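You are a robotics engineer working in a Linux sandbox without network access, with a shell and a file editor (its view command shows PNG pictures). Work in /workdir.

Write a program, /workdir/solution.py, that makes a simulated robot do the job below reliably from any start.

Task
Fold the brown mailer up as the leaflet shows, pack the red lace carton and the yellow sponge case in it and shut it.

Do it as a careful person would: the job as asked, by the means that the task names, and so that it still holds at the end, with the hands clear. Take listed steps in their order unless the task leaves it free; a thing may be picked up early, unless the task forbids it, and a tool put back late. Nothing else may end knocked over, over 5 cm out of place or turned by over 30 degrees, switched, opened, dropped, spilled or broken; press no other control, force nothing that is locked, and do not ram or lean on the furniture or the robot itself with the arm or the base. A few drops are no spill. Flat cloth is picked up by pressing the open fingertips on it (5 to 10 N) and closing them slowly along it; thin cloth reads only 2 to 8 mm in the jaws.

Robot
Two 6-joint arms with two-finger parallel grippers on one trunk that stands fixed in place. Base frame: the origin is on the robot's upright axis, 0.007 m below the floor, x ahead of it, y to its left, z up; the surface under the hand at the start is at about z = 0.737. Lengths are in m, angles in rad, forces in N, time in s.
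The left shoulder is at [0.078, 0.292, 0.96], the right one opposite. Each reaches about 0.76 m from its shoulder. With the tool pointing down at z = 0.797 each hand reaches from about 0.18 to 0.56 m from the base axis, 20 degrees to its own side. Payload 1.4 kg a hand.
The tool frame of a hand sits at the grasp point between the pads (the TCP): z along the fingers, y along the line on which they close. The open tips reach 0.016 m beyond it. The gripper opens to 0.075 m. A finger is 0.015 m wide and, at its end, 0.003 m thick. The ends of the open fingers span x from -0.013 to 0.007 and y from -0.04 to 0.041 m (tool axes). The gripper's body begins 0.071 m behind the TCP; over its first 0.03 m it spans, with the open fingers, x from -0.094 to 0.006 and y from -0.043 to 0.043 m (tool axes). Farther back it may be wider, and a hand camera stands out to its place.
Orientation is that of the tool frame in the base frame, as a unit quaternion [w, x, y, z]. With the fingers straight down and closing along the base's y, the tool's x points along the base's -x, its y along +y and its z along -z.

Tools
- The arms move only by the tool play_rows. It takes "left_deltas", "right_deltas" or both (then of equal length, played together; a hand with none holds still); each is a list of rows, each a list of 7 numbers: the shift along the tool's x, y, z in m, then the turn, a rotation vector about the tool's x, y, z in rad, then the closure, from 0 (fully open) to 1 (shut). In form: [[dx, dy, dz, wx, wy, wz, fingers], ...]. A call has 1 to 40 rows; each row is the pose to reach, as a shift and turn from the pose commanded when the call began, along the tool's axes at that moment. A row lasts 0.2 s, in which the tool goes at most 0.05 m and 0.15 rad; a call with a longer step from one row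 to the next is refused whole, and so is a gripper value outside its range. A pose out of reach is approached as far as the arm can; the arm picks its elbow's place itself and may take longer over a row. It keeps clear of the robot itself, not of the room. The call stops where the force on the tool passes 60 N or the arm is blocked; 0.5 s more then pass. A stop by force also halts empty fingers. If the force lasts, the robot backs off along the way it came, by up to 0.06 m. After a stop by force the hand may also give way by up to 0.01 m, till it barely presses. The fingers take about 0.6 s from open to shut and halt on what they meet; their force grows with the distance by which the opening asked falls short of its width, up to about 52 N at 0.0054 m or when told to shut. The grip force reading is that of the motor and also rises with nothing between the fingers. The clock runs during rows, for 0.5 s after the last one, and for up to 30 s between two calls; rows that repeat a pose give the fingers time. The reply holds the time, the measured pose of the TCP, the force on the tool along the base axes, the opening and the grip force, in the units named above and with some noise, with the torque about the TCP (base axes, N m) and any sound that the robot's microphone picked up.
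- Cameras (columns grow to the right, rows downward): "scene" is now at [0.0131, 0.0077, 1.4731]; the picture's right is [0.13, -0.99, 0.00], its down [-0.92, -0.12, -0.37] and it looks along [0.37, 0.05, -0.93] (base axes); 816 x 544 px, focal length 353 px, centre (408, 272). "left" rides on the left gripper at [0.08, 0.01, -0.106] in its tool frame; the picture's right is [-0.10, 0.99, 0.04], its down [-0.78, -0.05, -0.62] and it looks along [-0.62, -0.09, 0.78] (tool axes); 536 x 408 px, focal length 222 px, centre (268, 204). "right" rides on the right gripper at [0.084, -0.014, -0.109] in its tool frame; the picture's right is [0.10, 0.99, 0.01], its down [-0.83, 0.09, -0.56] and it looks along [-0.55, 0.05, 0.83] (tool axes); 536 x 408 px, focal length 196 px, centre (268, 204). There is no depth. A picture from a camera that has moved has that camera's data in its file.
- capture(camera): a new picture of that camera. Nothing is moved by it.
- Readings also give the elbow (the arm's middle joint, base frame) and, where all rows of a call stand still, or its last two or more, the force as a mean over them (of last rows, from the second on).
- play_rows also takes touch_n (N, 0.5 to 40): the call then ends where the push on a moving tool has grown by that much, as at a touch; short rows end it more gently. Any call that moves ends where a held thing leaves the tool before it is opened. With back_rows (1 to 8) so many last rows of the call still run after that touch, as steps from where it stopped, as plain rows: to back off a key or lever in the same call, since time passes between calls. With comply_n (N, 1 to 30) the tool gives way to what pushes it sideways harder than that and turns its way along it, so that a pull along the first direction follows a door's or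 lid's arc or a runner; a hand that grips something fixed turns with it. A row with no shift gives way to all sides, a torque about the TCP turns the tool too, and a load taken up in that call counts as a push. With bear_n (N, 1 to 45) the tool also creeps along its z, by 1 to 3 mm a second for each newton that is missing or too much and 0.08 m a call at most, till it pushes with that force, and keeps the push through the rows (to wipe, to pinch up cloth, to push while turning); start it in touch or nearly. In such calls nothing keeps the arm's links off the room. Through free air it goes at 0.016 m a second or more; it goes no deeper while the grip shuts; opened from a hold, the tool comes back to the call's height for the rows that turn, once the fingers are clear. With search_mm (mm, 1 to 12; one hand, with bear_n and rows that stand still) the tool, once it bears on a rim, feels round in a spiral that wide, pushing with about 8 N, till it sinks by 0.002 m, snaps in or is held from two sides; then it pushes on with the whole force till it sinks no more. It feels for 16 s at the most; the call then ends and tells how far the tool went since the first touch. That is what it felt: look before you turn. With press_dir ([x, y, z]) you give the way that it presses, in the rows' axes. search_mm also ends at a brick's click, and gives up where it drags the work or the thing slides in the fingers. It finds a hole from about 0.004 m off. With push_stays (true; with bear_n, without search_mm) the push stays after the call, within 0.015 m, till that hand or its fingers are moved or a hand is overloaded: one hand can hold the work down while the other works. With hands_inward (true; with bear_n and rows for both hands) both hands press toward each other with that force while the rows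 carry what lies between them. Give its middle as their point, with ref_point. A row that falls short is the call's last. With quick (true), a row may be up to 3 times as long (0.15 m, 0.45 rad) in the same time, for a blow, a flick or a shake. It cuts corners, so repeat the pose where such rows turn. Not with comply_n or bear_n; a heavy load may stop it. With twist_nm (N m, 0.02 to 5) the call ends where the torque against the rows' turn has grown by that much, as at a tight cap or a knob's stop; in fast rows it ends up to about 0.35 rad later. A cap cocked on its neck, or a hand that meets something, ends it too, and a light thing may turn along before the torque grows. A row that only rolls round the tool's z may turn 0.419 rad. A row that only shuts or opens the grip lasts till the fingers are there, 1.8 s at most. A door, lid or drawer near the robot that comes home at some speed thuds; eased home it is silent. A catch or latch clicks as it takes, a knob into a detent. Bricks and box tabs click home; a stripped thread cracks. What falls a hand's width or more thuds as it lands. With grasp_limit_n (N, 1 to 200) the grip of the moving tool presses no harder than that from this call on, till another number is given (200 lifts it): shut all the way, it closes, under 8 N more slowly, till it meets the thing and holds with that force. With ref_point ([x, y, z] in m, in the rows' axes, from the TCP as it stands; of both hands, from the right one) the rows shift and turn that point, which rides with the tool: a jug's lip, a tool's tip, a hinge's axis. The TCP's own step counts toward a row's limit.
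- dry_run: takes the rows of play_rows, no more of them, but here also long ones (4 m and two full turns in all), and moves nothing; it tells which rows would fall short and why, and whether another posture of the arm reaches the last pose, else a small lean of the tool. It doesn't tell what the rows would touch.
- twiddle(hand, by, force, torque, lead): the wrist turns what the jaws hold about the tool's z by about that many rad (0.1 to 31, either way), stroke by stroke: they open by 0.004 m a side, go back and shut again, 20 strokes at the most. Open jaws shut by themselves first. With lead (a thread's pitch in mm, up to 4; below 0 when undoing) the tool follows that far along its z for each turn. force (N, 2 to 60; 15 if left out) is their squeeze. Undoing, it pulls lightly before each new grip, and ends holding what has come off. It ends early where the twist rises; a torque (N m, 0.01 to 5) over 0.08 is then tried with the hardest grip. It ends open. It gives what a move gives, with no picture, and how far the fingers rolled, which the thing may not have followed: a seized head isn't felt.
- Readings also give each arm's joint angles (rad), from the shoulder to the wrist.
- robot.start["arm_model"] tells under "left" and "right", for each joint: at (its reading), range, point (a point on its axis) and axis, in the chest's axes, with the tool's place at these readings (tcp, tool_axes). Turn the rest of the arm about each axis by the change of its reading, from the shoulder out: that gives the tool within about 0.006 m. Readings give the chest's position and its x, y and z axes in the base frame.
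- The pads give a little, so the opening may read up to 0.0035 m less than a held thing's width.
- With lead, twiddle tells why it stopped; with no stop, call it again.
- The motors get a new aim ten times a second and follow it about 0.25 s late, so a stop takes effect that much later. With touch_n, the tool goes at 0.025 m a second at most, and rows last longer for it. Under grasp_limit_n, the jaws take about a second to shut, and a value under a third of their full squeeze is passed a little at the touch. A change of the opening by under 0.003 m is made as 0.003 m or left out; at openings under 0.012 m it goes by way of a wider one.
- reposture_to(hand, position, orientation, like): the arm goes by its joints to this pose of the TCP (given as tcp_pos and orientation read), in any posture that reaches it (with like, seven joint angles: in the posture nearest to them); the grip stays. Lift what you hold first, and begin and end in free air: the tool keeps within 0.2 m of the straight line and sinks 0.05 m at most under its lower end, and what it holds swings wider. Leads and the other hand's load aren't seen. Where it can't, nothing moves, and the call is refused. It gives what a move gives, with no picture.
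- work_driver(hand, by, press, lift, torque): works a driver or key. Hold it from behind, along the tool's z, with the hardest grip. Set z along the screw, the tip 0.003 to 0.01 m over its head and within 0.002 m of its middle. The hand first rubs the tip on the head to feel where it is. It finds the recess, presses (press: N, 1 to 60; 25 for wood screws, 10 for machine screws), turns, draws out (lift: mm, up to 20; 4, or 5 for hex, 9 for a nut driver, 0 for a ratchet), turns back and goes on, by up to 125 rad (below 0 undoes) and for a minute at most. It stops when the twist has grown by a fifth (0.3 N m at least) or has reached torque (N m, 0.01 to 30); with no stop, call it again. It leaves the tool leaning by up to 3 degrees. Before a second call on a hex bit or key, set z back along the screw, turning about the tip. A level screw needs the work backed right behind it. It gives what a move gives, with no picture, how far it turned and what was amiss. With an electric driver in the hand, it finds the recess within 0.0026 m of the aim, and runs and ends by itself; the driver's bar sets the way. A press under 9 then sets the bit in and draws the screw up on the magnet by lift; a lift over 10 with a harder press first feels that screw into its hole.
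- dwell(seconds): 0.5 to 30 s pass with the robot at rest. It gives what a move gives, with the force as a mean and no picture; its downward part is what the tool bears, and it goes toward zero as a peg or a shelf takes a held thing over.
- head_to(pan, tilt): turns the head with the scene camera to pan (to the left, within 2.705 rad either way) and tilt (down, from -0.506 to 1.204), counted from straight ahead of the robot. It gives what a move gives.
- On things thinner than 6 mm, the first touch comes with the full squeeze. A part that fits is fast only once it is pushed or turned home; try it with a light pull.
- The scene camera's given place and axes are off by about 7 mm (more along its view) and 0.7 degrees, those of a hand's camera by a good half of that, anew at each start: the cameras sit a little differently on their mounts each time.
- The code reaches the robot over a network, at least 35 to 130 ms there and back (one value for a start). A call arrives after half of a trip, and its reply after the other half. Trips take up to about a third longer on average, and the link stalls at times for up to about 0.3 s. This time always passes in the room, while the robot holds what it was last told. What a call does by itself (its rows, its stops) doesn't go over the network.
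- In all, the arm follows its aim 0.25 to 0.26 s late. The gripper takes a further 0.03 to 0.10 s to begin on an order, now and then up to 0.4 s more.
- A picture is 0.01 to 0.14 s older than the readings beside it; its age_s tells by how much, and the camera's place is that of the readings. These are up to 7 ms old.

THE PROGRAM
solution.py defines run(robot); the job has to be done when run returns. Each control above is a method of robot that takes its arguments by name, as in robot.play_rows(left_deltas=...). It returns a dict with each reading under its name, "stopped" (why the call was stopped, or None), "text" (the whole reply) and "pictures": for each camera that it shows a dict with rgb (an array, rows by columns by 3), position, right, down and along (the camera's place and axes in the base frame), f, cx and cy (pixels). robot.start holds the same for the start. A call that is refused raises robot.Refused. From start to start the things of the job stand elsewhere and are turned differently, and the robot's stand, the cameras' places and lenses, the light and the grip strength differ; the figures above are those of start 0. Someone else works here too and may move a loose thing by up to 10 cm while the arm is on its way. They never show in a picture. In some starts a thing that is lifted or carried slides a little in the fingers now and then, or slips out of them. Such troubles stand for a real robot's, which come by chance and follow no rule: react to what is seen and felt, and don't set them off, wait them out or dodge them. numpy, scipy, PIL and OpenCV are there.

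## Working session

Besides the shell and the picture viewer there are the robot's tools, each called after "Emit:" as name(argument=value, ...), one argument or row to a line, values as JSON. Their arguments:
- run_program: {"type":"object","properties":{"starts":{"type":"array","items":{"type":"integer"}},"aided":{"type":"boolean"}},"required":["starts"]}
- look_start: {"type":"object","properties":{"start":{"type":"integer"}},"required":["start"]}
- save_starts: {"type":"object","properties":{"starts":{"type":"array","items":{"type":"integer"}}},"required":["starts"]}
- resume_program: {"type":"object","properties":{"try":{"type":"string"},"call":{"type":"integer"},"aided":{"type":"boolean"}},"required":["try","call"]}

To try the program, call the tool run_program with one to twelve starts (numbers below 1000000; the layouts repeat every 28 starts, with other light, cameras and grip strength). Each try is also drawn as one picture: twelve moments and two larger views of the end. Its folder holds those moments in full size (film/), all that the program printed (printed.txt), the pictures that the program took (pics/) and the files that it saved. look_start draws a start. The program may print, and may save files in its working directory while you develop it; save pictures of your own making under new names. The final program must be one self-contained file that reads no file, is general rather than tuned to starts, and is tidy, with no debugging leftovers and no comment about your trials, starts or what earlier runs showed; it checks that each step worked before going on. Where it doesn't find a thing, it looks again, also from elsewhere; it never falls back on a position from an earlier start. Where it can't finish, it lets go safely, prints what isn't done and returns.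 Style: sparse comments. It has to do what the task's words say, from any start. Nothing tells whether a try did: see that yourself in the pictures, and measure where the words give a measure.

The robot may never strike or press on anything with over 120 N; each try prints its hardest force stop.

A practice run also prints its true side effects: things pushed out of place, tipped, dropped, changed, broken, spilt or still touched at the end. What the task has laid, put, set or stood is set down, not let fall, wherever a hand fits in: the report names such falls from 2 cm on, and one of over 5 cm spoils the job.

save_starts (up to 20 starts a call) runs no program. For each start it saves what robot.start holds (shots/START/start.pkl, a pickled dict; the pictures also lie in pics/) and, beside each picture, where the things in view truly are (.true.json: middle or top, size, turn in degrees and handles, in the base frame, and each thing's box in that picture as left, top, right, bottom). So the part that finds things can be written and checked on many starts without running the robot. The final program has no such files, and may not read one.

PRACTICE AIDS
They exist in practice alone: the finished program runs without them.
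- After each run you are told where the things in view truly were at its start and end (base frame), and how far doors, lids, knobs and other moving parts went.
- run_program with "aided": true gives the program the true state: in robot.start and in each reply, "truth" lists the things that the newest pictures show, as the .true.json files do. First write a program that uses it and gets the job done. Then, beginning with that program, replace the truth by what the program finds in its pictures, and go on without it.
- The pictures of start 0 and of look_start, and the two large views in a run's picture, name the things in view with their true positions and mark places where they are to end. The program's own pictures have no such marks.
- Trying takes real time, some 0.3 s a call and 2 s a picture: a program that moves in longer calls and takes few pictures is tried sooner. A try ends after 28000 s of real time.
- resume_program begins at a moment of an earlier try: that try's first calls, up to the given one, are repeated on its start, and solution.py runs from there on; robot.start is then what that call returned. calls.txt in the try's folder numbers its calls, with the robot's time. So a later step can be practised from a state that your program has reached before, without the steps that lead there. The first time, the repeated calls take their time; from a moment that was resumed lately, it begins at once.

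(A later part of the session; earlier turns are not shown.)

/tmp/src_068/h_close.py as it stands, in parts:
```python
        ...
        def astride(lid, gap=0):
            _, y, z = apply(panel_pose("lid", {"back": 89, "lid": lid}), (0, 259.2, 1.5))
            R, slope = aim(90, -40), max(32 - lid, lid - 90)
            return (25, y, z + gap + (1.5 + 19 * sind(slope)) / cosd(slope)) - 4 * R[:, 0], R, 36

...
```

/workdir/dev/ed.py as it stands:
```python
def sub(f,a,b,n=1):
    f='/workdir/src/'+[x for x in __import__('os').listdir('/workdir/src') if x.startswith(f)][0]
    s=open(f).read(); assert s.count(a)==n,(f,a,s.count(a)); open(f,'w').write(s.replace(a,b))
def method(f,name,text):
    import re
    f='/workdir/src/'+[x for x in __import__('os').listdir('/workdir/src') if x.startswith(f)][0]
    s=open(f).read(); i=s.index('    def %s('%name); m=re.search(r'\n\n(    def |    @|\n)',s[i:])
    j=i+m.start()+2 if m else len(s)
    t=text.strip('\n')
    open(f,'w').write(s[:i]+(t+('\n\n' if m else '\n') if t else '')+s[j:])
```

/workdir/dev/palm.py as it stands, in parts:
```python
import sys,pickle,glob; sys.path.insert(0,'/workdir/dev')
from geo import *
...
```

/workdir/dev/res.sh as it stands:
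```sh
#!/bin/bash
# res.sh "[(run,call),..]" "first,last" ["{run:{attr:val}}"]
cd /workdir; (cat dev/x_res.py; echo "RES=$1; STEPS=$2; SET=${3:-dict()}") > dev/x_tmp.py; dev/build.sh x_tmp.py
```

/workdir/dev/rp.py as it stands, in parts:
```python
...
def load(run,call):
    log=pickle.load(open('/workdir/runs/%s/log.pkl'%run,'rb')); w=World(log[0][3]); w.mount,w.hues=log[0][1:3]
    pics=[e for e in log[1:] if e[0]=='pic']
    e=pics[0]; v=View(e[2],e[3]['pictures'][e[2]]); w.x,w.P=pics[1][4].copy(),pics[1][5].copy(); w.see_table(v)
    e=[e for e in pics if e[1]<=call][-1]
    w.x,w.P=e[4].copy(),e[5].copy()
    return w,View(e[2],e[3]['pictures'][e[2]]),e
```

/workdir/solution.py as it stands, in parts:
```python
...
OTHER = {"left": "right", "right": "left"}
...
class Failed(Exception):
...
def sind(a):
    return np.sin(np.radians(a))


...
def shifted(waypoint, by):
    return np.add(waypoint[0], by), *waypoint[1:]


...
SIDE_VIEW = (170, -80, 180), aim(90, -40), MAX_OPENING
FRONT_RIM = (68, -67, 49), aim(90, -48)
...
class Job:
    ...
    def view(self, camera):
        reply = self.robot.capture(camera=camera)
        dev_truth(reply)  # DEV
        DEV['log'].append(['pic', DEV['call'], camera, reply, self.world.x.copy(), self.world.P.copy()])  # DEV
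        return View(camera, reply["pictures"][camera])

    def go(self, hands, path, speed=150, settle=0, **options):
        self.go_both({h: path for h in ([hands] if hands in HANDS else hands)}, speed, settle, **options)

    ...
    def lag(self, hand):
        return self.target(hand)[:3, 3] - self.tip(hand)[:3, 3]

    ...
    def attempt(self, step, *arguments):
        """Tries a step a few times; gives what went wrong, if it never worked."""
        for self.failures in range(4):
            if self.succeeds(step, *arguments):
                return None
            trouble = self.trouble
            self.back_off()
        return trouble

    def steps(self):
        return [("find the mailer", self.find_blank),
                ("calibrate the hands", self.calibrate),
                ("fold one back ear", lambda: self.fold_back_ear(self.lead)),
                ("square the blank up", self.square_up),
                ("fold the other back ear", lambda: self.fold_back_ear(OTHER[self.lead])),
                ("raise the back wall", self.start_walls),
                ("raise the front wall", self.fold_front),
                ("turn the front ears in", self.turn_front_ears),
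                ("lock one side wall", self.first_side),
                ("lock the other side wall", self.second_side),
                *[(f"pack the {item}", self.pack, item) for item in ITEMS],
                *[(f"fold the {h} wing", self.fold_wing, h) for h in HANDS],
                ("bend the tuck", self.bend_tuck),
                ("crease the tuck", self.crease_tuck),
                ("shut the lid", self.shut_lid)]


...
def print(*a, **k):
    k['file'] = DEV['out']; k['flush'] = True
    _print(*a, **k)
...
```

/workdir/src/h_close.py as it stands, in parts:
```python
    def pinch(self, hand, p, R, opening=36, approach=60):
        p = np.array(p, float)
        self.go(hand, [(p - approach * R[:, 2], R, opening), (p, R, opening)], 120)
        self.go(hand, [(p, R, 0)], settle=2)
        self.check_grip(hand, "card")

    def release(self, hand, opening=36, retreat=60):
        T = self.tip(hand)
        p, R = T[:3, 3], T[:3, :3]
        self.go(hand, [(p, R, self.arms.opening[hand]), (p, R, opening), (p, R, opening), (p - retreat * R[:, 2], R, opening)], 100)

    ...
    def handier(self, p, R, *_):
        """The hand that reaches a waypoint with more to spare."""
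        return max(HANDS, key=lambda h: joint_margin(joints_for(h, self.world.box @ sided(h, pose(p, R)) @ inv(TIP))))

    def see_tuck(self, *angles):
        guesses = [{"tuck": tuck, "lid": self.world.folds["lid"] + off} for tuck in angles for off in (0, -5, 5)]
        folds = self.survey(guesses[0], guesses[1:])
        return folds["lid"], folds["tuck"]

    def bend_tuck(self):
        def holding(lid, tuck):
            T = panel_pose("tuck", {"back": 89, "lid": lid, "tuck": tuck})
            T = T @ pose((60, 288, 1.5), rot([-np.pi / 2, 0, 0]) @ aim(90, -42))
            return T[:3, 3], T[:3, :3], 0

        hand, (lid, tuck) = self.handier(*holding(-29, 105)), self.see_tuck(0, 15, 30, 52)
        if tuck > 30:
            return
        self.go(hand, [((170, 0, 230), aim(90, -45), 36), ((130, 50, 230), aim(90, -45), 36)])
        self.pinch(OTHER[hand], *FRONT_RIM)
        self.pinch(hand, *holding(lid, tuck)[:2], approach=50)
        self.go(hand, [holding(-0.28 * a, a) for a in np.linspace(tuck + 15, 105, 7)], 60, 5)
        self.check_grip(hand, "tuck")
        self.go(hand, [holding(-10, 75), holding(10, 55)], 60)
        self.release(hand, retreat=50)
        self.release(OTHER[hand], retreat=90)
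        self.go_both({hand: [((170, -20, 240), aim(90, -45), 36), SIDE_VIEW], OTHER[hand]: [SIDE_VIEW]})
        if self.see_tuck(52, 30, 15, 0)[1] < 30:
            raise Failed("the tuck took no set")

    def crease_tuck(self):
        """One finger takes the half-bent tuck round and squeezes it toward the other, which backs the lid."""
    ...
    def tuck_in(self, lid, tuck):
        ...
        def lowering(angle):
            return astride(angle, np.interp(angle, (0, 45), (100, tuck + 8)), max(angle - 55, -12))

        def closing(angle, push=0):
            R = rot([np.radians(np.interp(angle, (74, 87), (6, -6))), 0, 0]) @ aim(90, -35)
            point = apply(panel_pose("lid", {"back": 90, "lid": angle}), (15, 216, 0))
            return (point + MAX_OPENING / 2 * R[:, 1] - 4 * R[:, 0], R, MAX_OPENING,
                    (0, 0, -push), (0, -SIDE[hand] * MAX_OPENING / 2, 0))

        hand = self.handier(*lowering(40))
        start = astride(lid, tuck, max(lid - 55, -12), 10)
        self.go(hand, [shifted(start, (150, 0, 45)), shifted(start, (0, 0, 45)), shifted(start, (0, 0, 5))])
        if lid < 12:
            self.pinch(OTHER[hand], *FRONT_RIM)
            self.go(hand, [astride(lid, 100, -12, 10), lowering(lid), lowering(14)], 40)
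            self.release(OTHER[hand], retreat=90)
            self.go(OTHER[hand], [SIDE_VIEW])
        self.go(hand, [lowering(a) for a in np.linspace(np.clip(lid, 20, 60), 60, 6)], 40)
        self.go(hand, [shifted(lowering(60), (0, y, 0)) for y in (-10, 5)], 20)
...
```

```bash
cd /workdir && cat src/d_motion.py src/e_job.py; cat dev/x_res.py; cat dev/x.py
```

```text
# ---------------------------------------------------------------- moving

UPRIGHT = np.array([[0, -1, 0], [-1, 0, 0], [0, 0, -1.0]])
AHEAD = planar(0, 0, 0, -90)


def aim(spin=0, to_x=0, to_y=0):
    """Fingers down and camera at the front, spun about Z, then pointed toward X and Y (degrees)."""
    return rot(np.radians([to_y, -to_x, 0])) @ rot([0, 0, np.radians(spin)]) @ UPRIGHT


def sided(hand, T):
    return T if hand == "right" else np.diag([-1, 1, 1, 1]) @ T @ np.diag([1, -1, 1, 1])


def lean(degrees):
    """Leans a hand outward, about Y."""
    return rot([0, np.radians(degrees), 0])


def polar(radius, angle, behind=0):
    """A point in the XZ plane, that far behind a panel that stands at the angle."""
    return np.array([radius * cosd(angle) + behind * sind(angle), 0, radius * sind(angle) - behind * cosd(angle)])


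def touching(point, normal, R):
    """Where the shut fingertips have to be to touch a face at a point."""
    x, y, _ = R.T
    return point + 3.5 * x + (7.5 * abs(x @ normal) + 3 * abs(y @ normal)) * normal


def shifted(waypoint, by):
    return np.add(waypoint[0], by), *waypoint[1:]


def tcp_reading(reply, hand):
    w, x, y, z = reply[hand + "_orientation"]
    return pose(1000 * np.array(reply[hand + "_tcp_pos"]), Rotation.from_quat([x, y, z, w]).as_matrix())


class Arms:
    """Moves the true fingertips along waypoints: (position, orientation, opening)."""

    def __init__(self, robot, world):
        self.robot, self.world, self.reply = robot, world, robot.start
        self.command = {h: tcp_reading(robot.start, h) for h in HANDS}
        self.opening = {h: min(1000 * robot.start[h + "_width"], MAX_OPENING) for h in HANDS}
        self.heard, self.slipped = "", False

    def target(self, hand):
        return self.world.true_tcp(hand, self.command[hand]) @ TIP

    def tip(self, hand):
        return self.world.true_tcp(hand, tcp_reading(self.reply, hand)) @ TIP

    def width(self, hand):
        return 1000 * self.reply[hand + "_width"]

    def force(self, hand):
        return np.array(self.reply.get(hand + "_mean force", self.reply[hand + "_contact_force"]))

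    def move(self, frame, paths, speed=150, settle=0, **options):
        """Both hands pass their n-th waypoints together; speed is in mm/s."""
        tracks = {h: [(self.target(h), self.opening[h])] for h in paths}
        for i in range(max(map(len, paths.values()))):
            legs, count = {}, 1
            for h, path in paths.items():
                p, R, opening = path[min(i, len(path) - 1)]
                T, was = tracks[h][-1]
                twist = between(T, frame @ pose(p, R))
                legs[h] = T, twist, was, opening
                count = max(count, np.linalg.norm(twist[:3]) / (0.2 * speed),
                            np.linalg.norm(twist[3:]) / 0.13, abs(opening - was) / 25)
            count = int(np.ceil(count - 0.02))
            for h, (T, twist, was, opening) in legs.items():
                tracks[h] += [(nudged(T, twist * k / count), was + (opening - was) * k / count)
                              for k in range(1, count + 1)]
        rows = {h: [(self.world.command_for(h, T @ inv(TIP)), opening)
                    for T, opening in track[1:] + track[-1:] * settle] for h, track in tracks.items()}
        while any(rows.values()):
            rows = self.play(rows, options)

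    def play(self, rows, options):
        """Plays as many rows as fit in a call and gives back those that are left."""
        deltas = {}
        for h, track in rows.items():
            steps = [(inv(self.command[h]) @ T, opening) for T, opening in track[:40]]
            deltas[h + "_deltas"] = [np.r_[D[:3, 3] / 1000, rotvec(D[:3, :3]),
                                           np.clip(1 - opening / MAX_OPENING, 0, 1)].tolist()
                                     for D, opening in steps]
        self.reply = self.robot.play_rows(**deltas, **options)
        for h, track in rows.items():
            self.command[h], self.opening[h] = track[:40][-1]
        dev_played(self, rows)  # DEV
        self.heard += "".join(re.findall(r"heard:.*", self.reply["text"]))
        stop = self.reply["stopped"]
        if not stop and "out of reach" not in self.reply["text"]:
            return {h: track[40:] for h, track in rows.items()}
        count = max(map(len, rows.values()))
        rows = {h: rows.get(h) or [(self.command[h], self.opening[h])] * count for h in HANDS}
        self.command = {h: tcp_reading(self.reply, h) for h in HANDS}
        if "left the tool" not in str(stop):
            raise Failed("a move fell short: " + str(stop or "out of reach"))
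        self.slipped = True
        done = min(int(re.search(r"row (\d+)", stop)[1]), count) - 1
        return {h: [(nudged(self.command[h], between(self.command[h], track[done][0]) / 2), track[done][1])]
                + track[done:] for h, track in rows.items()}


# ---------------------------------------------------------------- the job

REST = (215, -10, 110), aim(0, 0, 15)
HIGH = (190, 20, 205), aim(90, -50), 0
SIDE_VIEW = (170, -80, 180), aim(90, -40), MAX_OPENING
FRONT_RIM = (68, -67, 49), aim(90, -48)
PACKING_SLANT = 30
SQUEEZE = {"carton": 0.5, "case": 1.7}
FEW_EDGES = 24
TILT = panel_pose("right outer", {"right outer": -7})


def ear_distance(hand, box):
    return np.linalg.norm(apply(box, (170 * SIDE[hand], 90, 0))[:2] - (60, -300 * SIDE[hand]))


def ear_slant(hand, box):
    """How far a hand has to point ahead to work on its back ear."""
    return np.interp(ear_distance(hand, box), (200, 380, 430, 520), (-20, 11, 14, 30))


def astride(lid, tuck, to_y, gap=0):
    """The waypoint with one fingertip on the tuck and the other on the lid, or that far off it."""
    R = rot([np.radians(to_y), 0, 0]) @ aim(90, -35)
    opening = min((30 * sind(tuck) + HALF_THICKNESS * (1 - cosd(tuck)) + gap) / cosd(lid - to_y), MAX_OPENING)
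    point = apply(panel_pose("tuck", {"back": 89.5, "lid": lid, "tuck": tuck}), (15, 289.2, 0))
    return point - opening / 2 * R[:, 1] - 4 * R[:, 0], R, opening


def best_grasp(hand, place, box):
    """The slant and fingertip pose with which an arm best reaches an item, clear of the stand and the mailer."""
    def merit(option):
        slant, T = option
        margin = min(joint_margin(joints_for(hand, pose((0, 0, z)) @ T @ inv(TIP))) for z in (0, 85))
        bulk = apply(T, [(84, 0, -125), (-70, 0, -100)])
        room = bulk[:, 0].min() - 205
        if abs((inv(box) @ T)[0, 3]) > 110:
            room = min(room, abs(apply(inv(box), bulk)[:, 0]).min() - 175)
        spin = (SIDE[hand] * np.degrees(np.arctan2(T[0, 1], -T[1, 1])) + 300) % 360 - 120
        return min(margin, room / 150 + 0.15, 0.15) - abs(spin - 45) / 5000 - abs(slant - PACKING_SLANT) / 600

    return max(((slant, place @ planar(0, 0, 8, turn) @ pose(R=aim(0, 0, slant)))
                for turn in (0, 180) for slant in (PACKING_SLANT, 45, 10, -10, -30)), key=merit)


class Job:
    def __init__(self, robot):
        self.robot = robot
        self.world = World(robot.start)
        self.arms = Arms(robot, self.world)
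        self.lead = self.holder = self.trouble = None
        self.failures, self.lost = 0, False

    @property
    def near(self):
        """The hand on whose side the mailer lies."""
        return "left" if apply(self.world.box, (0, 100, 0))[1] > 0 else "right"

    def view(self, camera):
        reply = self.robot.capture(camera=camera)
        dev_truth(reply)  # DEV
        DEV['log'].append(['pic', DEV['call'], camera, reply, self.world.x.copy(), self.world.P.copy()])  # DEV
        return View(camera, reply["pictures"][camera])

    def go(self, hands, path, speed=150, settle=0, **options):
        self.go_both({h: path for h in ([hands] if hands in HANDS else hands)}, speed, settle, **options)

    def go_both(self, paths, speed=150, settle=0, **options):
        """Waypoints are written for the right hand and may end in a force to push with."""
        box, tracks = self.world.box, {}
        for hand, path in paths.items():
            for p, R, opening, *push in path:
                T = box @ sided(hand, pose(p, R))
                if push:
                    force = box[:3, :3] @ (push[0] * np.array([SIDE[hand], 1, 1]))
                    T = nudged(T, give(hand, T, force, *push[1:]))
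                tracks.setdefault(hand, []).append((T[:3, 3], T[:3, :3], opening))
        self.arms.move(np.eye(4), tracks, speed, settle, **options)

    def tip(self, hand):
        return sided(hand, inv(self.world.box) @ self.arms.tip(hand))

    def target(self, hand):
        return sided(hand, inv(self.world.box) @ self.arms.target(hand))

    def lag(self, hand):
        return self.target(hand)[:3, 3] - self.tip(hand)[:3, 3]

    def park(self, *hands):
        self.arms.move(AHEAD, {h: [((SIDE[h] * 400, 300, 930), aim(), 0)] for h in hands}, 220)

    def insist(self, goals, tries=1, speed=40):
        """Moves on to waypoints, making up for the lag that the readings show."""
        for _ in range(tries):
            self.go_both({h: [(p + np.clip(self.lag(h), -30, 30), R, opening)]
                          for h, (p, R, opening) in goals.items()}, speed)
            if all(np.linalg.norm(self.tip(h)[:3, 3] - goals[h][0]) < 2 for h in goals):
                return True
        return False

    def straight(self, hand, p, R):
        """The waypoint that stays where it would be if the mailer lay straight."""
        turn = rot([0, 0, SIDE[hand] * np.radians(-90 - self.world.x[self.world.PLACE][3])])
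        return turn @ p, turn @ R

    def leave(self, *hands):
        def way_out(hand):
            T = self.tip(hand)
            (x, y, z), R, opening = T[:3, 3], T[:3, :3], self.arms.opening[hand]
            aside = [((REST[0][0], y, z), R, opening)] if z > 115 and x < 190 else []
            rest = self.straight(hand, *REST)
            return [((x, y, max(z, 100)), R, opening), *aside, (*rest, opening), (*rest, 0)]

        self.go_both({h: way_out(h) for h in hands})

    def survey(self, expected=(), others=(), camera="scene", reach=120):
        """Finds the mailer again; folds that were worked on are as expected or like one of the others."""
        world, view = self.world, self.view(camera)
        guesses, changes = [dict(expected, **folds) for folds in [{}, *others]], {(0, 0, 0, 0)}
        world.loosen(5, 2)
        if camera == "scene":
            for folds in (expected, world.likeliest(view, guesses)):
                change = world.search(view, reach, reach // 4, folds)[1]
                changes.add(tuple(change * (abs(change) > [8, 8, 1, 4]).any()))
        fits = [(FEW_EDGES, world.x, world.P)]
        for change in changes:
            world.x, world.P = map(np.copy, fits[0][1:])
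            world.x[world.PLACE] += change
            if any(change): print('  MOVED?', np.array(change))  # DEV
            for name, angle in world.likeliest(view, guesses).items():
                world.expect(name, angle, 6)
            fits.append((world.observe(view), world.x, world.P))
        count, world.x, world.P = max(fits, key=lambda fit: fit[0])
        DEV['log'][-1] += [self.world.x.copy(), self.world.P.copy()]  # DEV
        self.lost = count == FEW_EDGES
        if self.lost:
            raise Failed("the mailer is not seen where it should be")
        return world.folds

    def measure(self, crease, expected, camera="scene", top=110):
        angles = sorted(range(0, top + 1, 10), key=lambda a: abs(a - expected))
        return self.survey({crease: expected}, [{crease: a} for a in angles], camera)[crease]

    def find_blank(self):
        world = self.world
        self.park(*HANDS)
        for pan, tilt in ((None, None), (0, 1.1), (0.5, 1.1), (-0.5, 1.1)):
            if tilt:
                self.robot.head_to(pan=pan, tilt=tilt)
            view = self.view("scene")
            fit, change = world.search(view, 240, 72)
            if fit > 0.55:
                world.learn_hues(view, change)
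                world.reset(world.PLACE, world.x[world.PLACE] + change, [30, 30, 8, 5])
                if world.observe(view) > 120:
                    world.see_table(view)
                    return
        raise Failed("the flat mailer is not in view")

    def calibrate(self):
        """Pictures of the blank from several postures tell where the hands truly are."""
        world = self.world
        frame = planar(*world.x[world.PLACE][:3], -90)
        stations = [(130, -30, 170, 0, 0, 10), (150, 0, 70, 0, 0, 0), (130, 0, 70, -75, -25, 0),
                    (130, 130, 80, 0, 0, 35), (150, 20, 90, 45, -35, 0)]
        for dx, dy, dz, spin, to_x, to_y in stations:
            self.arms.move(frame, {h: [((s * dx, dy, dz), aim(s * spin, s * to_x, to_y), 0)]
                                   for h, s in SIDE.items()}, 200, settle=2)
            for h in HANDS:
                view = self.view(h)
                if h not in world.hues:
                    world.learn_hues(view, world.search(view, 60, 9)[1])
                world.observe(view)
        self.leave(*HANDS)
        self.lead = min(HANDS, key=lambda h: ear_distance(h, world.box))
def body(j,first=0,last=99):
    for k,(name,f,*a) in list(enumerate(j.steps()))[first:last+1]:
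        print('==',k,name,'after call',DEV['call']); DEV['step']=k
        if j.attempt(f,*a): print('GAVE UP'); return
    j.park(*HANDS); j.view('scene'); print('DONE')
def run(robot):
    import glob
    t=robot.start['time_s']
    for r,c in RES:
        e=[e for e in pickle.load(open('/workdir/runs/%s/log.pkl'%r,'rb')) if e[0]=='play' and e[1]<=c][-1]
        if np.allclose(e[2]['left_tcp_pos']+e[2]['right_tcp_pos'],robot.start['left_tcp_pos']+robot.start['right_tcp_pos'],atol=0.002): break
    else: raise SystemExit('no match')
    def b(j):
        for k,v in SET.get(r,{}).items(): setattr(j,k,v)
        body(j,*STEPS)
    dev_run(robot,(r,c),b)
def body(j,first=0,last=99):
    for k,(name,f,*a) in list(enumerate(j.steps()))[first:last+1]:
        print('==',k,name,'after call',DEV['call']); DEV['step']=k
        if j.attempt(f,*a): print('GAVE UP'); return
    j.park(*HANDS); j.view('scene'); print('DONE')
def run(robot): dev_run(robot, None, body)
```

Emit:
resume_program(
  try="089_start123",
  call=249,
  aided=true,
)

```text
start 123: the program ran to its end; ended at 763 s after 96 calls; force stops 0; side effects: none; picture: runs/090_start123/film.png
truly, at the start (base frame, m): brown mailer middle [0.399, -0.06, 0.73], turned -83.0 degrees; red lace carton middle [0.331, 0.341, 0.738], turned -103.0 degrees; brown mailer inside top [0.403, -0.06, 0.732], turned -83.0 degrees; yellow sponge case middle [0.519, -0.398, 0.738], turned 25.0 degrees; brown mailer left front ear middle [0.287, 0.063, 0.73], turned to -0.0 degrees (shut 90.0, open 0.0); brown mailer left wall top middle [0.379, 0.114, 0.73], turned to 0.0 degrees (shut 90.0, open 0.0); brown mailer left outer wall middle [0.383, 0.079, 0.73], turned to 0.0 degrees (shut 90.0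, open 0.0); brown mailer left inner wall middle [0.375, 0.148, 0.73], turned to 0.0 degrees (shut 90.0, open 0.0); brown mailer front wall middle [0.302, -0.072, 0.73], turned to 0.0 degrees (shut 90.0, open 0.0); brown mailer left back ear middle [0.48, 0.085, 0.73], turned to 0.0 degrees (shut 90.0, open 0.0); brown mailer right inner wall middle [0.424, -0.268, 0.73], turned to 0.0 degrees (shut 90.0, open 0.0); brown mailer right front ear middle [0.319, -0.205, 0.73], turned to -0.0 degrees (shut 90.0, open 0.0); brown mailer back wall middle [0.497, -0.049, 0.73], turned to -0.0 degrees (shut 90.0, open 0.0); brown mailer right wall top middle [0.42, -0.234, 0.73], turned to 0.0 degrees (shut 90.0, open 0.0); brown mailer right outer wall middle [0.416, -0.199, 0.73], turned to 0.0 degrees (shut 90.0, open 0.0); brown mailer left lid wing middle [0.58, 0.083, 0.73], turned to 0.0 degrees (shut 90.0, open 0.0)
truly, at the end (base frame, m): brown mailer middle [0.518, -0.006, 0.73], turned -89.0 degrees; red lace carton middle [0.522, 0.039, 0.741], turned -178.0 degrees; brown mailer inside top [0.522, -0.006, 0.732], turned -89.0 degrees; yellow sponge case middle [0.527, -0.047, 0.741], turned -1.0 degrees; brown mailer right lid wing middle [0.517, -0.104, 0.81], turned to 88.3 degrees (shut 90.0, open 0.0); brown mailer right wall top middle [0.52, -0.111, 0.793], turned to 90.8 degrees (shut 90.0, open 0.0); brown mailer left lid wing middle [0.513, 0.092, 0.81], turned to 88.2 degrees (shut 90.0, open 0.0); brown mailer left wall top middle [0.516, 0.099, 0.793], turned to 89.5 degrees (shut 90.0, open 0.0); brown mailer right outer wall middle [0.52, -0.114, 0.762], turned to 89.6 degrees (shut 90.0, open 0.0); brown mailer left outer wall middle [0.516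, 0.103, 0.762], turned to 89.6 degrees (shut 90.0, open 0.0); lace stud middle [0.658, 0.276, 0.745], turned -84.0 degrees; lace stud middle [0.653, 0.318, 0.745], turned -84.0 degrees; brown mailer lid middle [0.529, -0.006, 0.829], turned to 55.8 degrees (shut 90.0, open 0.0); brown mailer tuck flap middle [0.448, -0.007, 0.856], turned to 48.5 degrees (shut 90.0, open 0.0); orange elastic lace middle [0.689, 0.279, 0.745]; lace stud middle [0.649, 0.36, 0.745], turned -84.0 degrees
truly, parts that move: brown mailer left front ear turns from 90 (shut) to 0 (open) degrees: -0 at the start, -27.3 to 148.8 on the way, 89.6 at the end; brown mailer left wall top turns from 90 (shut) to 0 (open) degrees: 0 at the start, 0 to 96.6 on the way, 89.5 at the end; brown mailer left outer wall turns from 90 (shut) to 0 (open) degrees: 0 at the start, -0.2 to 90.4 on the way, 89.6 at the end; brown mailer left inner wall turns from 90 (shut) to 0 (open) degrees: 0 at the start, 0 to 112.1 on the way, 89.8 at the end; brown mailer front wall turns from 90 (shut) to 0 (open) degrees: 0 at the start, 0 to 146.1 on the way, 90.6 at the end; brown mailer left back ear turns from 90 (shut) to 0 (open) degrees: 0 at the start, 0 to 147.8 on the way, 89.6 at the end; brown mailer right inner wall turns from 90 (shut) to 0 (open) degrees: 0 at the start, 0 to 109.6 on the way, 88.5 at the end; brown mailer right front ear turns from 90 (shut) to 0 (open) degrees: -0 at the start, -27.3 to 147.6 on the way, 89.6 at the end
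```

```bash
cd /workdir && dev/l2 090_start123 15 70 190
```

```text
== 15 crease the tuck after call 249
  seen 1 scene 348 of 396 [421.3  -3.4 731.3 -90.9] lid=-4 tuck=48 Lbe=82
#251 R [11,74,222] w39 B0.419,-0.003 -91.0 0 
#252 R [5,69,196] e[-7,4,20] F[5,0,20] w22 B0.416,-0.003 -91.0 0 lid=1
#253 R [170,-80,181] w75 B0.412,-0.004 -93.0 0 
  seen 2 scene 286 of 339 [414.4  -4.8 731.3 -92.6] lid=1 tuck=26 Lbe=82
RETRY crease_tuck the tuck springs back too far
#255 L [-160,-83,168] w75 | R [171,-68,181] w75 
#256 L [-173,-85,193] w75 
#257 R [189,-66,206] w75 
#258 L [-214,-21,109] w0 
#259 R [216,0,110] w0 
  seen 3 scene 328 of 393 [415.   -4.4 731.2 -92.8] lid=-4 tuck=50 Lbe=82
#261 R [10,74,223] F[-4,8,2] w40 
#262 R [6,83,196] e[-6,17,21] F[7,1,21] w20 B0.41,-0.004 -93.0 0 lid=-6
#263 R [170,-81,179] w75 B0.406,-0.005 -94.0 0 
  seen 4 scene 324 of 386 [410.6  -5.  731.2 -93.7] lid=-4 tuck=72 Lbe=82
== 16 shut the lid after call 264
#265 L [-170,-80,180] w75 | R [170,-78,181] w75 
  seen 5 scene 317 of 391 [409.1  -5.3 731.2 -93. ] lid=-5 tuck=71 Lbe=82
#267 R [10,73,210] w40 lid=-0
#268 L [-67,-71,50] e[1,-4,1] w36 | r [10,72,207] w40 
#269 L [-66,-70,50] w2 B0.405,-0.005 -94.0 0 
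#270 R [7,28,185] e[-4,3,3] F[-3,10,3] w35 lid=23
#271 L [-134,-71,107] w36 tuck=42
#272 L [-171,-81,178] w75 
#273 R [8,-38,117] e[-3,1,4] w54 B0.404,-0.005 -94.0 0 lid=69 Lwing=88
#274 R [10,-39,114] e[-1,-5,0] F[2,-6,2] w54 B0.411,-0.004 -94.0 0 lid=68 tuck=49
#275 R [11,-22,107] e[-1,-4,-1] w39 B0.438,-0.005 -91.0 0 lid=72 tuck=50
#276 R [10,-28,88] w39 lid=81
#277 R [14,-57,80] e[-4,5,3] w75 lid=84
#278 L [-171,-81,178] w75 
  seen 6 left 174 of 437 [436.4  -1.8 731.5 -91.7] lid=82 tuck=93
#280 R [13,-68,75] e[-7,-4,11] F[4,-4,21] w74 front=91 lid=88 tuck=32
#281 R [171,-79,178] w75 B0.438,-0.006 -91.0 0 tuck=40
  seen 7 scene 336 of 411 [439.4  -6.8 731.5 -91. ] lid=88 tuck=87
#283 R [170,-80,177] F[-1,-6,-1] w75 
  seen 8 right 313 of 395 [437.6  -4.5 731.7 -91.4] lid=55 tuck=43
RETRY shut_lid the tuck came out again
#285 L [-173,-106,176] w75 | R [173,-78,175] w75 
#286 L [-193,-104,197] w75 
#287 R [192,-77,197] w75 
#288 L [-215,-17,108] w0 
#289 R [215,-4,109] w0 
#290 L [-171,-80,180] w75 | R [171,-78,181] w75 
  seen 9 scene 364 of 441 [438.6  -5.9 731.7 -91.1] lid=46 tuck=43
#292 R [170,-80,181] w75 
  seen 10 right 315 of 395 [437.8  -5.1 731.8 -91.5] lid=55 tuck=43 Rfe=82
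#294 R [12,-44,145] w53 
#295 R [12,-54,125] w42 lid=61 tuck=45
#296 R [11,-51,126] w42 tuck=47
#297 R [12,-21,108] w39 B0.465,-0.006 -89.0 0 lid=72 tuck=48
```

```bash
cd /workdir && python3 -c "
import cv2,numpy as np
ims=[cv2.imread('runs/090_start123/seen_%02d.jpg'%i) for i in (1,2,3,4)]
c=[cv2.resize(im[130:330,320:570],None,fx=2.2,fy=2.2,interpolation=cv2.INTER_CUBIC) for im in ims]
cv2.imwrite('pics/a.jpg',np.vstack([np.hstack(c[:2]),np.hstack(c[2:])]))
"; ls runs/090_start123 | head -8; ls runs/090_start123/pics | head -20; cat src/b_model.py
```

```text
calls.txt
film
film.png
log.pkl
log.txt
pics
printed.txt
seen_01.jpg
291_scene.json
291_scene.png
292_scene.json
292_scene.png
296_scene.json
296_scene.png
302_scene.json
302_scene.png
306_scene.json
306_scene.png
308_scene.json
308_scene.png
321_left.json
321_left.png
325_scene.json
325_scene.png
327_right.json
327_right.png
334_scene.json
334_scene.png


# ---------------------------------------------------------------- the mailer

HALF_THICKNESS = 1.5


def mirrored(half):
    return half + [(-x, y) for x, y in reversed(half)]


def make_panels():
    """name: (parent, point on the crease, crease axis, outline in the flat blank)."""
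    panels = {
        "floor": (None, (0, 0), (1, 0), mirrored([(108.3, 66.5), (108.3, -66.5)])),
        "front": ("floor", (0, -66.5), (-1, 0),
                  mirrored([(105, -66.5), (105, -129.5), (10, -129.5), (5, -121)])),
        "back": ("floor", (0, 66.5), (1, 0), mirrored([(105, 129.5), (105, 66.5)])),
        "lid": ("back", (0, 129.5), (1, 0), mirrored([(97, 259.2), (97, 129.5)])),
        "tuck": ("lid", (0, 259.2), (1, 0), mirrored([(75, 316), (87, 311), (92.5, 298), (93.2, 259.2)])),
    }
    ear = [(105, 127.2), (143, 124.3), (168, 111.3), (168, 74), (164, 70), (105, 70)]
    wing = [(97, 251.8), (151.9, 232.6), (151.8, 186.5), (143, 170), (134, 156), (125, 145.5),
            (116, 137.5), (107, 132.5), (97, 131.5)]
    for hand, s in SIDE.items():
        for name, parent, x, outline in (
                ("front ear", "front", 105, [(x, -y) for x, y in reversed(ear)]),
                ("back ear", "back", 105, ear),
                ("wing", "lid", 97, wing),
                ("outer", "floor", 108.3, [(108.3, 68), (171.3, 68), (171.3, -68), (108.3, -68)]),
                ("top", hand + " outer", 171.3, [(171.3, 63.5), (178.1, 63.5), (178.1, -63.5), (171.3, -63.5)]),
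                ("inner", hand + " top", 178.1, [(178.1, 63.5), (240, 60.5), (240, 48), (243, 46), (243, 24),
                                                 (240, 22), (240, -22), (243, -24), (243, -46), (240, -48),
                                                 (240, -60.5), (178.1, -63.5)])):
            panels[f"{hand} {name}"] = (parent, (s * x, 0), (0, -s), [(s * x, y) for x, y in outline][::s])
    return {name: (parent, np.array([*point, HALF_THICKNESS]), np.array([*axis, 0.0]),
                   np.array([(x, y, HALF_THICKNESS) for x, y in outline]))
            for name, (parent, point, axis, outline) in panels.items()}


PANELS = make_panels()
NAMES = list(PANELS)
CREASES = NAMES[1:]


def panel_poses(folds):
    poses = {None: np.eye(4)}
    for name, (parent, point, axis, _) in PANELS.items():
        R = rot(axis * np.radians(folds.get(name, 0)))
        poses[name] = poses[parent] @ pose(point - R @ point, R)
    return np.array([poses[name] for name in NAMES])


def panel_pose(name, folds):
    return panel_poses(folds)[NAMES.index(name)]


def make_edge_samples(spacing=5):
    panel, points, tangents = [], [], []
    for i, name in enumerate(NAMES):
        outline = PANELS[name][3]
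        for a, b in zip(outline, np.roll(outline, -1, 0)):
            length = np.linalg.norm(b - a)
            if length > 8:
                for u in np.linspace(3, length - 3, int(length / spacing)):
                    panel.append(i)
                    points.append(a + u * unit(b - a))
                    tangents.append(unit(b - a))
    return np.array(panel), np.array(points), np.array(tangents)


def hangs_on(name, crease):
    return name is not None and (name == crease or hangs_on(PANELS[name][0], crease))


EDGE_PANEL, EDGE_POINT, EDGE_TANGENT = make_edge_samples()
CARRIES = np.array([[hangs_on(name, crease) for crease in CREASES] for name in NAMES])


def in_polygon(outline, xy):
    a, b = outline[None, :, :2], np.roll(outline, -1, 0)[None, :, :2]
    x, y = xy[:, None, 0], xy[:, None, 1]
    spans = (a[..., 1] > y) != (b[..., 1] > y)
    at = a[..., 0] + (y - a[..., 1]) * (b[..., 0] - a[..., 0]) / (b[..., 1] - a[..., 1] + 1e-12)
    return (spans & (x < at)).sum(1) % 2 == 1


def first_hit(poses, eye, points):
    """Distance along each ray from the eye through a point to the nearest panel, and that panel."""
    depth, which = np.full(len(points), np.inf), np.full(len(points), -1)
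    rays = unit(points - eye)
    for i, (name, T) in enumerate(zip(NAMES, poses)):
        origin, d = apply(inv(T), eye), rays @ T[:3, :3]
        t = (HALF_THICKNESS - origin[2]) / (d[:, 2] + 1e-12)
        hit = (t > 0) & (t < depth) & in_polygon(PANELS[name][3], origin + t[:, None] * d)
        depth[hit], which[hit] = t[hit], i
    return depth, which
```

View /workdir/pics/a.jpg

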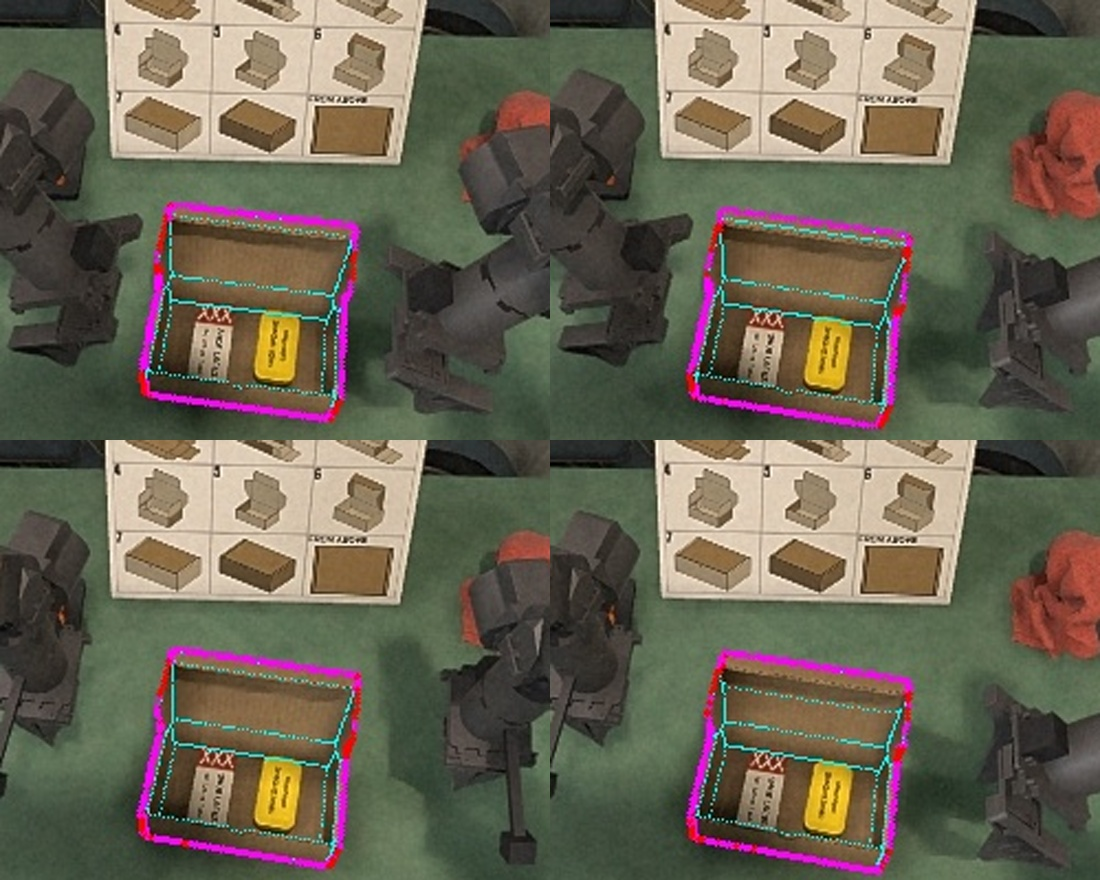

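```bash
cd /workdir && sed -n '/def bend_tuck\|def crease_tuck\|def fold_tuck/,$p' /tmp/src_089/h_close.py | head -90; dev/l2 089_start123 15 16 170
```

```text
    def fold_tuck(self):
        def holding(lid, tuck):
            T = panel_pose("tuck", {"back": 89, "lid": lid, "tuck": tuck})
            T = T @ pose((60, 288, 1.5), rot([-np.pi / 2, 0, 0]) @ aim(90, -42))
            return T[:3, 3], T[:3, :3], 0

        def see_tuck(*angles):
            guesses = [{"tuck": tuck, "lid": self.world.folds["lid"] + off} for tuck in angles for off in (0, -5, 5)]
            folds = self.survey(guesses[0], guesses[1:])
            return folds["lid"], folds["tuck"]

        hand, (lid, tuck) = self.handier(*holding(-29, 105)), see_tuck(0, 15, 30, 52)
        if tuck > 30:
            return
        self.go(hand, [((170, 0, 230), aim(90, -45), 36), ((130, 50, 230), aim(90, -45), 36)])
        self.pinch(OTHER[hand], *FRONT_RIM)
        self.pinch(hand, *holding(lid, tuck)[:2], approach=50)
        self.go(hand, [holding(-0.28 * a, a) for a in np.linspace(tuck + 15, 105, 7)], 60, 5)
        self.check_grip(hand, "tuck")
        self.go(hand, [holding(-10, 75), holding(10, 55)], 60)
        self.release(hand, retreat=50)
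        self.release(OTHER[hand], retreat=90)
        self.go_both({hand: [((170, -20, 240), aim(90, -45), 36), SIDE_VIEW], OTHER[hand]: [SIDE_VIEW]})
        if see_tuck(52, 30, 15, 0)[1] < 25:
            raise Failed("the tuck took no set")

    def see_lid(self, hand, lid, tuck):
        """The angles of the lowered lid and its tuck, as a hand's camera sees them from the side."""
        self.go(hand, [SIDE_VIEW])
        others = [{"lid": a, "tuck": t} for a in range(90, 9, -10) for t in (95, 55, 40, 70)]
        folds = self.survey({"lid": lid, "tuck": tuck}, others, hand)
        return folds["lid"], folds["tuck"]

    def tuck_in(self, lid, tuck):
        """One pad bends the tuck and takes it down behind the front wall, where the other finger takes the lid over."""
        def fingers(panel, point, lid, finger, opening=60, to_y=17, tuck=0):
            R = rot([np.radians(to_y), 0, 0]) @ aim(90, -35)
            point = apply(panel_pose(panel, {"back": 90, "lid": lid, "tuck": tuck}), point)
            return point + (0, slid, 0) - finger * opening / 2 * R[:, 1] - 4 * R[:, 0], R, opening

        def bending(lid, tuck, gap=0):
            return fingers("tuck", (15, 298, -gap), lid, 1, tuck=tuck)

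        def lowering(angle):
            return bending(angle, tuck + np.interp(angle - lid, (0, 15, 60), (0, 7, 15)))

        def closing(lid, push=6, gap=0, opening=MAX_OPENING):
            return (*fingers("lid", (15, 197.5, -gap), lid, -1, opening, np.interp(lid, (80, 87), (6, -6))),
                    (0, 0, -push), (0, -SIDE[hand] * opening / 2, 0))

        def stop(x, y, z=45):
            R = lean(58) @ aim(90, 0, -15)
            return (x, y, z) - 3 * R[:, 1] + 3.5 * R[:, 0], R, 0

        back, aside, slid = self.handier(*stop(-10, 81)), ((160, 60, 170), aim(90, -45), 0), 0
        hand = OTHER[back]
        p, R, opening = bending(lid, tuck, 25)
        self.go(hand, [(p + (130, 0, 20), R, opening), (p, R, opening)])
        if lid < 12:
            self.pinch(back, *FRONT_RIM)
            self.go(hand, [lowering(lid), lowering(16)], 40)
            self.release(back, retreat=90)
            self.go(back, [SIDE_VIEW])
        self.go(hand, [lowering(a) for a in np.linspace(max(lid, 16), 58, 6)], 50)
        self.go(back, [aside, stop(40, 85, 100), stop(-10, 81), stop(-20, 68)], 100)
        bend = 115 + 4 * self.failures
        for angle, bent in [(59, 80), (58, 92), (57, 104), *[(57, bend)] * 3, (64, bend), (67, bend - 2), (70, bend - 6)]:
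            self.insist({back: stop(-20, 64), hand: bending(angle, bent)})
            slid = self.tip(back)[1, 3] - 68
            if self.arms.force(hand)[2] > 17:
                raise Failed("the tuck stands on the front wall")
        self.go_both({back: [stop(-20, 66)], hand: [closing(77, opening=68)]}, 30)
        self.go_both({back: [stop(-10, 81)], hand: [closing(80)]}, 30)
        self.go(back, [stop(40, 85, 100), aside], 100)
        if self.see_lid(back, 76, 98)[1] < 80:
            raise Failed("the tuck is not inside the front wall")
        self.go(hand, [closing(a, 9) for a in (83, 87, 90)], 30, 5)
        self.go(hand, [closing(90, 0, 40), SIDE_VIEW], 80)

    def shut_lid(self):
        hand, R = self.near, aim(90, -35)
        self.go(HANDS, [SIDE_VIEW])
        lid, tuck = self.measure("lid", self.world.folds["lid"], top=60), 52
        if lid > 12:
            lid, tuck = self.see_lid(hand, lid, tuck)
        if tuck < 80:
            self.tuck_in(lid, tuck)
            self.survey({"lid": 88, "tuck": 92})
            if self.see_lid(hand, 84, 95)[0] < 72:
                raise Failed("the tuck came out again")
== 15 shut the lid after call 249
#250 L [-161,-82,168] w75 | R [160,-81,170] w75 
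  seen 42 scene 350 of 398 [421.4  -3.4 731.3 -90.9] lid=-3 tuck=47 Lbe=82
#252 L [-14,89,251] F[-4,-7,-4] w60 
#253 R [70,-67,50] w36 
#254 R [70,-67,50] w3 B0.42,-0.003 -90.0 0 
#255 L [-9,26,211] e[3,4,0] w60 lid=12 tuck=66
#256 R [139,-66,108] w37 
#257 R [160,-80,172] w75 
#258 L [-3,-44,130] e[8,4,7] w60 B0.448,-0.002 -90.0 0 lid=54 tuck=52 Lwing=88
#259 l [-5,-45,129] e[7,4,6] w60 | R [-37,89,68] e[-18,18,27] F[0,0,11] w0 
#260 L [-13,-45,112] e[6,2,3] w60 | R [-31,86,63] e[-30,37,48] F[-1,7,21] w0 lid=62
#261 L [-15,-27,107] e[3,-6,-1] w60 | R [-23,84,62] e[-34,47,51] F[-3,13,21] w0 lid=61 tuck=69
#262 L [-13,-16,108] e[1,-10,-3] F[-2,-7,2] w60 | R [-23,84,62] e[-34,47,51] F[-3,13,21] w0 lid=63 tuck=74
#263 L [-13,-11,104] e[0,-16,-7] F[-4,-11,2] w60 | R [-23,84,62] e[-34,47,51] F[-4,12,21] w0 tuck=84
```

```bash
cd /workdir && cat > /tmp/e.py <<'EOF'
import sys; sys.path.insert(0,'/workdir/dev')
from ed import *
sub('e','''def astride(lid, tuck, to_y, gap=0):''','''def astride(lid, tuck, to_y=0, gap=0, radius=30):''')
sub('e','''(30 * sind(tuck) +''','''(radius * sind(tuck) +''')
sub('e','''(15, 289.2, 0)''','''(15, 259.2 + radius, 0)''')
method('h','crease_tuck','''    def crease_tuck(self, hand, lid):
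        """One finger takes the half-bent tuck round and squeezes it toward the other, which backs the lid."""
        start = astride(lid, 48, gap=16, radius=40)
        self.go(hand, [shifted(start, (150, -30, 40)), shifted(start, (0, 0, 40)), shifted(start, (0, 0, 10))])
        self.pinch(OTHER[hand], *FRONT_RIM)
        stages = (lid, 48, 16), (8, 58, 16), (14, 75, 16), (14, 100, 12), (14, 115, 4), (14, 138, 0)
        self.go(hand, [astride(lid, tuck, 0, gap, 40) for lid, tuck, gap in stages], 25, 15)
        if self.lag(hand)[2] < -9:
            raise Failed("the finger slid off the tuck")
        self.go(hand, [astride(14, 110, gap=6, radius=36), astride(14, 94)], 25)
        self.release(OTHER[hand], retreat=90)
        self.go(OTHER[hand], [SIDE_VIEW])
''')
sub('h','''            return astride(angle, np.interp(angle, (0, 45), (100, tuck + 8)), max(angle - 55, -12))''','''            return astride(angle, np.interp(angle, (14, 45), (94, tuck + 8)), max(angle - 55, 0))''')
s=open('/workdir/src/h_close.py').read()
a=s.index("        start = astride(lid, tuck, max(lid - 55, -12), 10)"); b=s.index("        self.go(hand, [lowering(a) for a in")
s=s[:a]+'''        if lid < 12:
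            self.crease_tuck(hand, lid)
        else:
            start = astride(lid, tuck, max(lid - 55, 0), 10)
            self.go(hand, [shifted(start, (150, 0, 45)), shifted(start, (0, 0, 45)), shifted(start, (0, 0, 5))])
'''+s[b:]
s=s.replace("self.handier(*lowering(40))","self.handier(*lowering(0))").replace("self.see_tuck(52, 30, 15, 0)[1] < 30","self.see_tuck(52, 30, 15, 0)[1] < 20")
# stepwise for the test
s=s.replace("        self.go(hand, [astride(lid, tuck, 0, gap, 40) for lid, tuck, gap in stages], 25, 15)\n","        for w in [astride(lid, tuck, 0, gap, 40) for lid, tuck, gap in stages]: self.go(hand, [w], 25); self.view('scene')  # STEP\n")
open('/workdir/src/h_close.py','w').write(s)
sub('i','''                ("crease the tuck", self.crease_tuck),\n''','')
EOF
python3 /tmp/e.py && dev/res.sh "[('089_start123',249),('089_start138',261)]" 15,15; sed -i 's/for self.failures in range(4)/for self.failures in range(1)/' solution.py; python3 - <<'EOF'
import pickle
log=pickle.load(open('/workdir/runs/090_start123/log.pkl','rb'))
for e in log:
    if e[0] in('pic','play') and 249<=e[1]<=270:
        r=e[3] if e[0]=='pic' else e[2]
        print(e[0],e[1],[(t['now']) for t in r.get('truth',[]) if 'tuck' in t['name']],len(r.get('truth',[])),end=' | ')
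EOF
```

```text
pic 250 [] 16 | play 251 [51.7] 16 | play 252 [51.6] 16 | play 253 [] 16 | pic 254 [] 16 | play 255 [] 16 | play 256 [51.6] 16 | play 257 [51.6] 16 | play 258 [51.6] 16 | play 259 [] 16 | pic 260 [] 16 | play 261 [51.6] 16 | play 262 [51.7] 16 | play 263 [] 16 | pic 264 [] 16 | play 265 [] 16 | pic 266 [] 16 | play 267 [51.6] 16 | play 268 [51.6] 16 | play 269 [51.5] 16 | play 270 [51.7] 16 | 
```

```bash
cd /workdir && sed -i "s/self.view('scene')  # STEP/self.view(hand)  # STEP/" src/h_close.py && dev/res.sh "[('089_start123',249),('089_start138',261)]" 15,15; sed -i 's/for self.failures in range(4)/for self.failures in range(1)/' solution.py
```

```text
(no output)
```

Emit:
resume_program(
  try="089_start123",
  call=249,
  aided=true,
)

```text
start 123: the program ran to its end; ended at 603 s after 37 calls; force stops 0; side effects: none; picture: runs/091_start123/film.png
truly, at the start (base frame, m): brown mailer middle [0.399, -0.06, 0.73], turned -83.0 degrees; red lace carton middle [0.331, 0.341, 0.738], turned -103.0 degrees; brown mailer inside top [0.403, -0.06, 0.732], turned -83.0 degrees; yellow sponge case middle [0.519, -0.398, 0.738], turned 25.0 degrees; brown mailer left front ear middle [0.287, 0.063, 0.73], turned to -0.0 degrees (shut 90.0, open 0.0); brown mailer left wall top middle [0.379, 0.114, 0.73], turned to 0.0 degrees (shut 90.0, open 0.0); brown mailer left outer wall middle [0.383, 0.079, 0.73], turned to 0.0 degrees (shut 90.0, open 0.0); brown mailer left inner wall middle [0.375, 0.148, 0.73], turned to 0.0 degrees (shut 90.0, open 0.0); brown mailer front wall middle [0.302, -0.072, 0.73], turned to 0.0 degrees (shut 90.0, open 0.0); brown mailer left back ear middle [0.48, 0.085, 0.73], turned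 to 0.0 degrees (shut 90.0, open 0.0); brown mailer right inner wall middle [0.424, -0.268, 0.73], turned to 0.0 degrees (shut 90.0, open 0.0); brown mailer right front ear middle [0.319, -0.205, 0.73], turned to -0.0 degrees (shut 90.0, open 0.0); brown mailer back wall middle [0.497, -0.049, 0.73], turned to -0.0 degrees (shut 90.0, open 0.0); brown mailer right wall top middle [0.42, -0.234, 0.73], turned to 0.0 degrees (shut 90.0, open 0.0); brown mailer right outer wall middle [0.416, -0.199, 0.73], turned to 0.0 degrees (shut 90.0, open 0.0); brown mailer left lid wing middle [0.58, 0.083, 0.73], turned to 0.0 degrees (shut 90.0, open 0.0)
truly, at the end (base frame, m): brown mailer middle [0.441, -0.006, 0.73], turned -89.0 degrees; red lace carton middle [0.446, 0.033, 0.741], turned -179.0 degrees; brown mailer inside top [0.445, -0.006, 0.732], turned -89.0 degrees; yellow sponge case middle [0.452, -0.045, 0.741], turned -1.0 degrees; brown mailer right lid wing middle [0.438, -0.104, 0.811], turned to 88.3 degrees (shut 90.0, open 0.0); brown mailer right wall top middle [0.442, -0.111, 0.793], turned to 90.9 degrees (shut 90.0, open 0.0); brown mailer left lid wing middle [0.436, 0.092, 0.811], turned to 88.2 degrees (shut 90.0, open 0.0); brown mailer left wall top middle [0.44, 0.099, 0.793], turned to 89.6 degrees (shut 90.0, open 0.0); brown mailer right outer wall middle [0.442, -0.114, 0.762], turned to 89.6 degrees (shut 90.0, open 0.0); brown mailer left outer wall middle [0.439, 0.103, 0.762], turned to 89.6 degrees (shut 90.0, open 0.0); brown mailer lid middle [0.452, -0.006, 0.829], turned to 55.0 degrees (shut 90.0, open 0.0); brown mailer tuck flap middle [0.372, -0.006, 0.855], turned to 54.8 degrees (shut 90.0, open 0.0); brown mailer front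 wall middle [0.375, -0.006, 0.761], turned to 90.9 degrees (shut 90.0, open 0.0); brown mailer back wall middle [0.506, -0.005, 0.762], turned to 91.2 degrees (shut 90.0, open 0.0); lace stud middle [0.658, 0.276, 0.745], turned -84.0 degrees; lace stud middle [0.653, 0.318, 0.745], turned -84.0 degrees
truly, parts that move: brown mailer left front ear turns from 90 (shut) to 0 (open) degrees: -0 at the start, -0 to -0 on the way, -0 at the end; brown mailer left wall top turns from 90 (shut) to 0 (open) degrees: 0 at the start, 0 to 89.6 on the way, 89.6 at the end; brown mailer left outer wall turns from 90 (shut) to 0 (open) degrees: 0 at the start, 0 to 89.6 on the way, 89.6 at the end; brown mailer left inner wall turns from 90 (shut) to 0 (open) degrees: 0 at the start, 0 to 89.8 on the way, 89.8 at the end; brown mailer front wall turns from 90 (shut) to 0 (open) degrees: 0 at the start, 0 to 91.2 on the way, 90.9 at the end; brown mailer left back ear turns from 90 (shut) to 0 (open) degrees: 0 at the start, 0 to 0 on the way, 0 at the end; brown mailer right inner wall turns from 90 (shut) to 0 (open) degrees: 0 at the start, 0 to 88.5 on the way, 88.5 at the end; brown mailer right front ear turns from 90 (shut) to 0 (open) degrees: -0 at the start, -0 to -0 on the way, -0 at the end
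```

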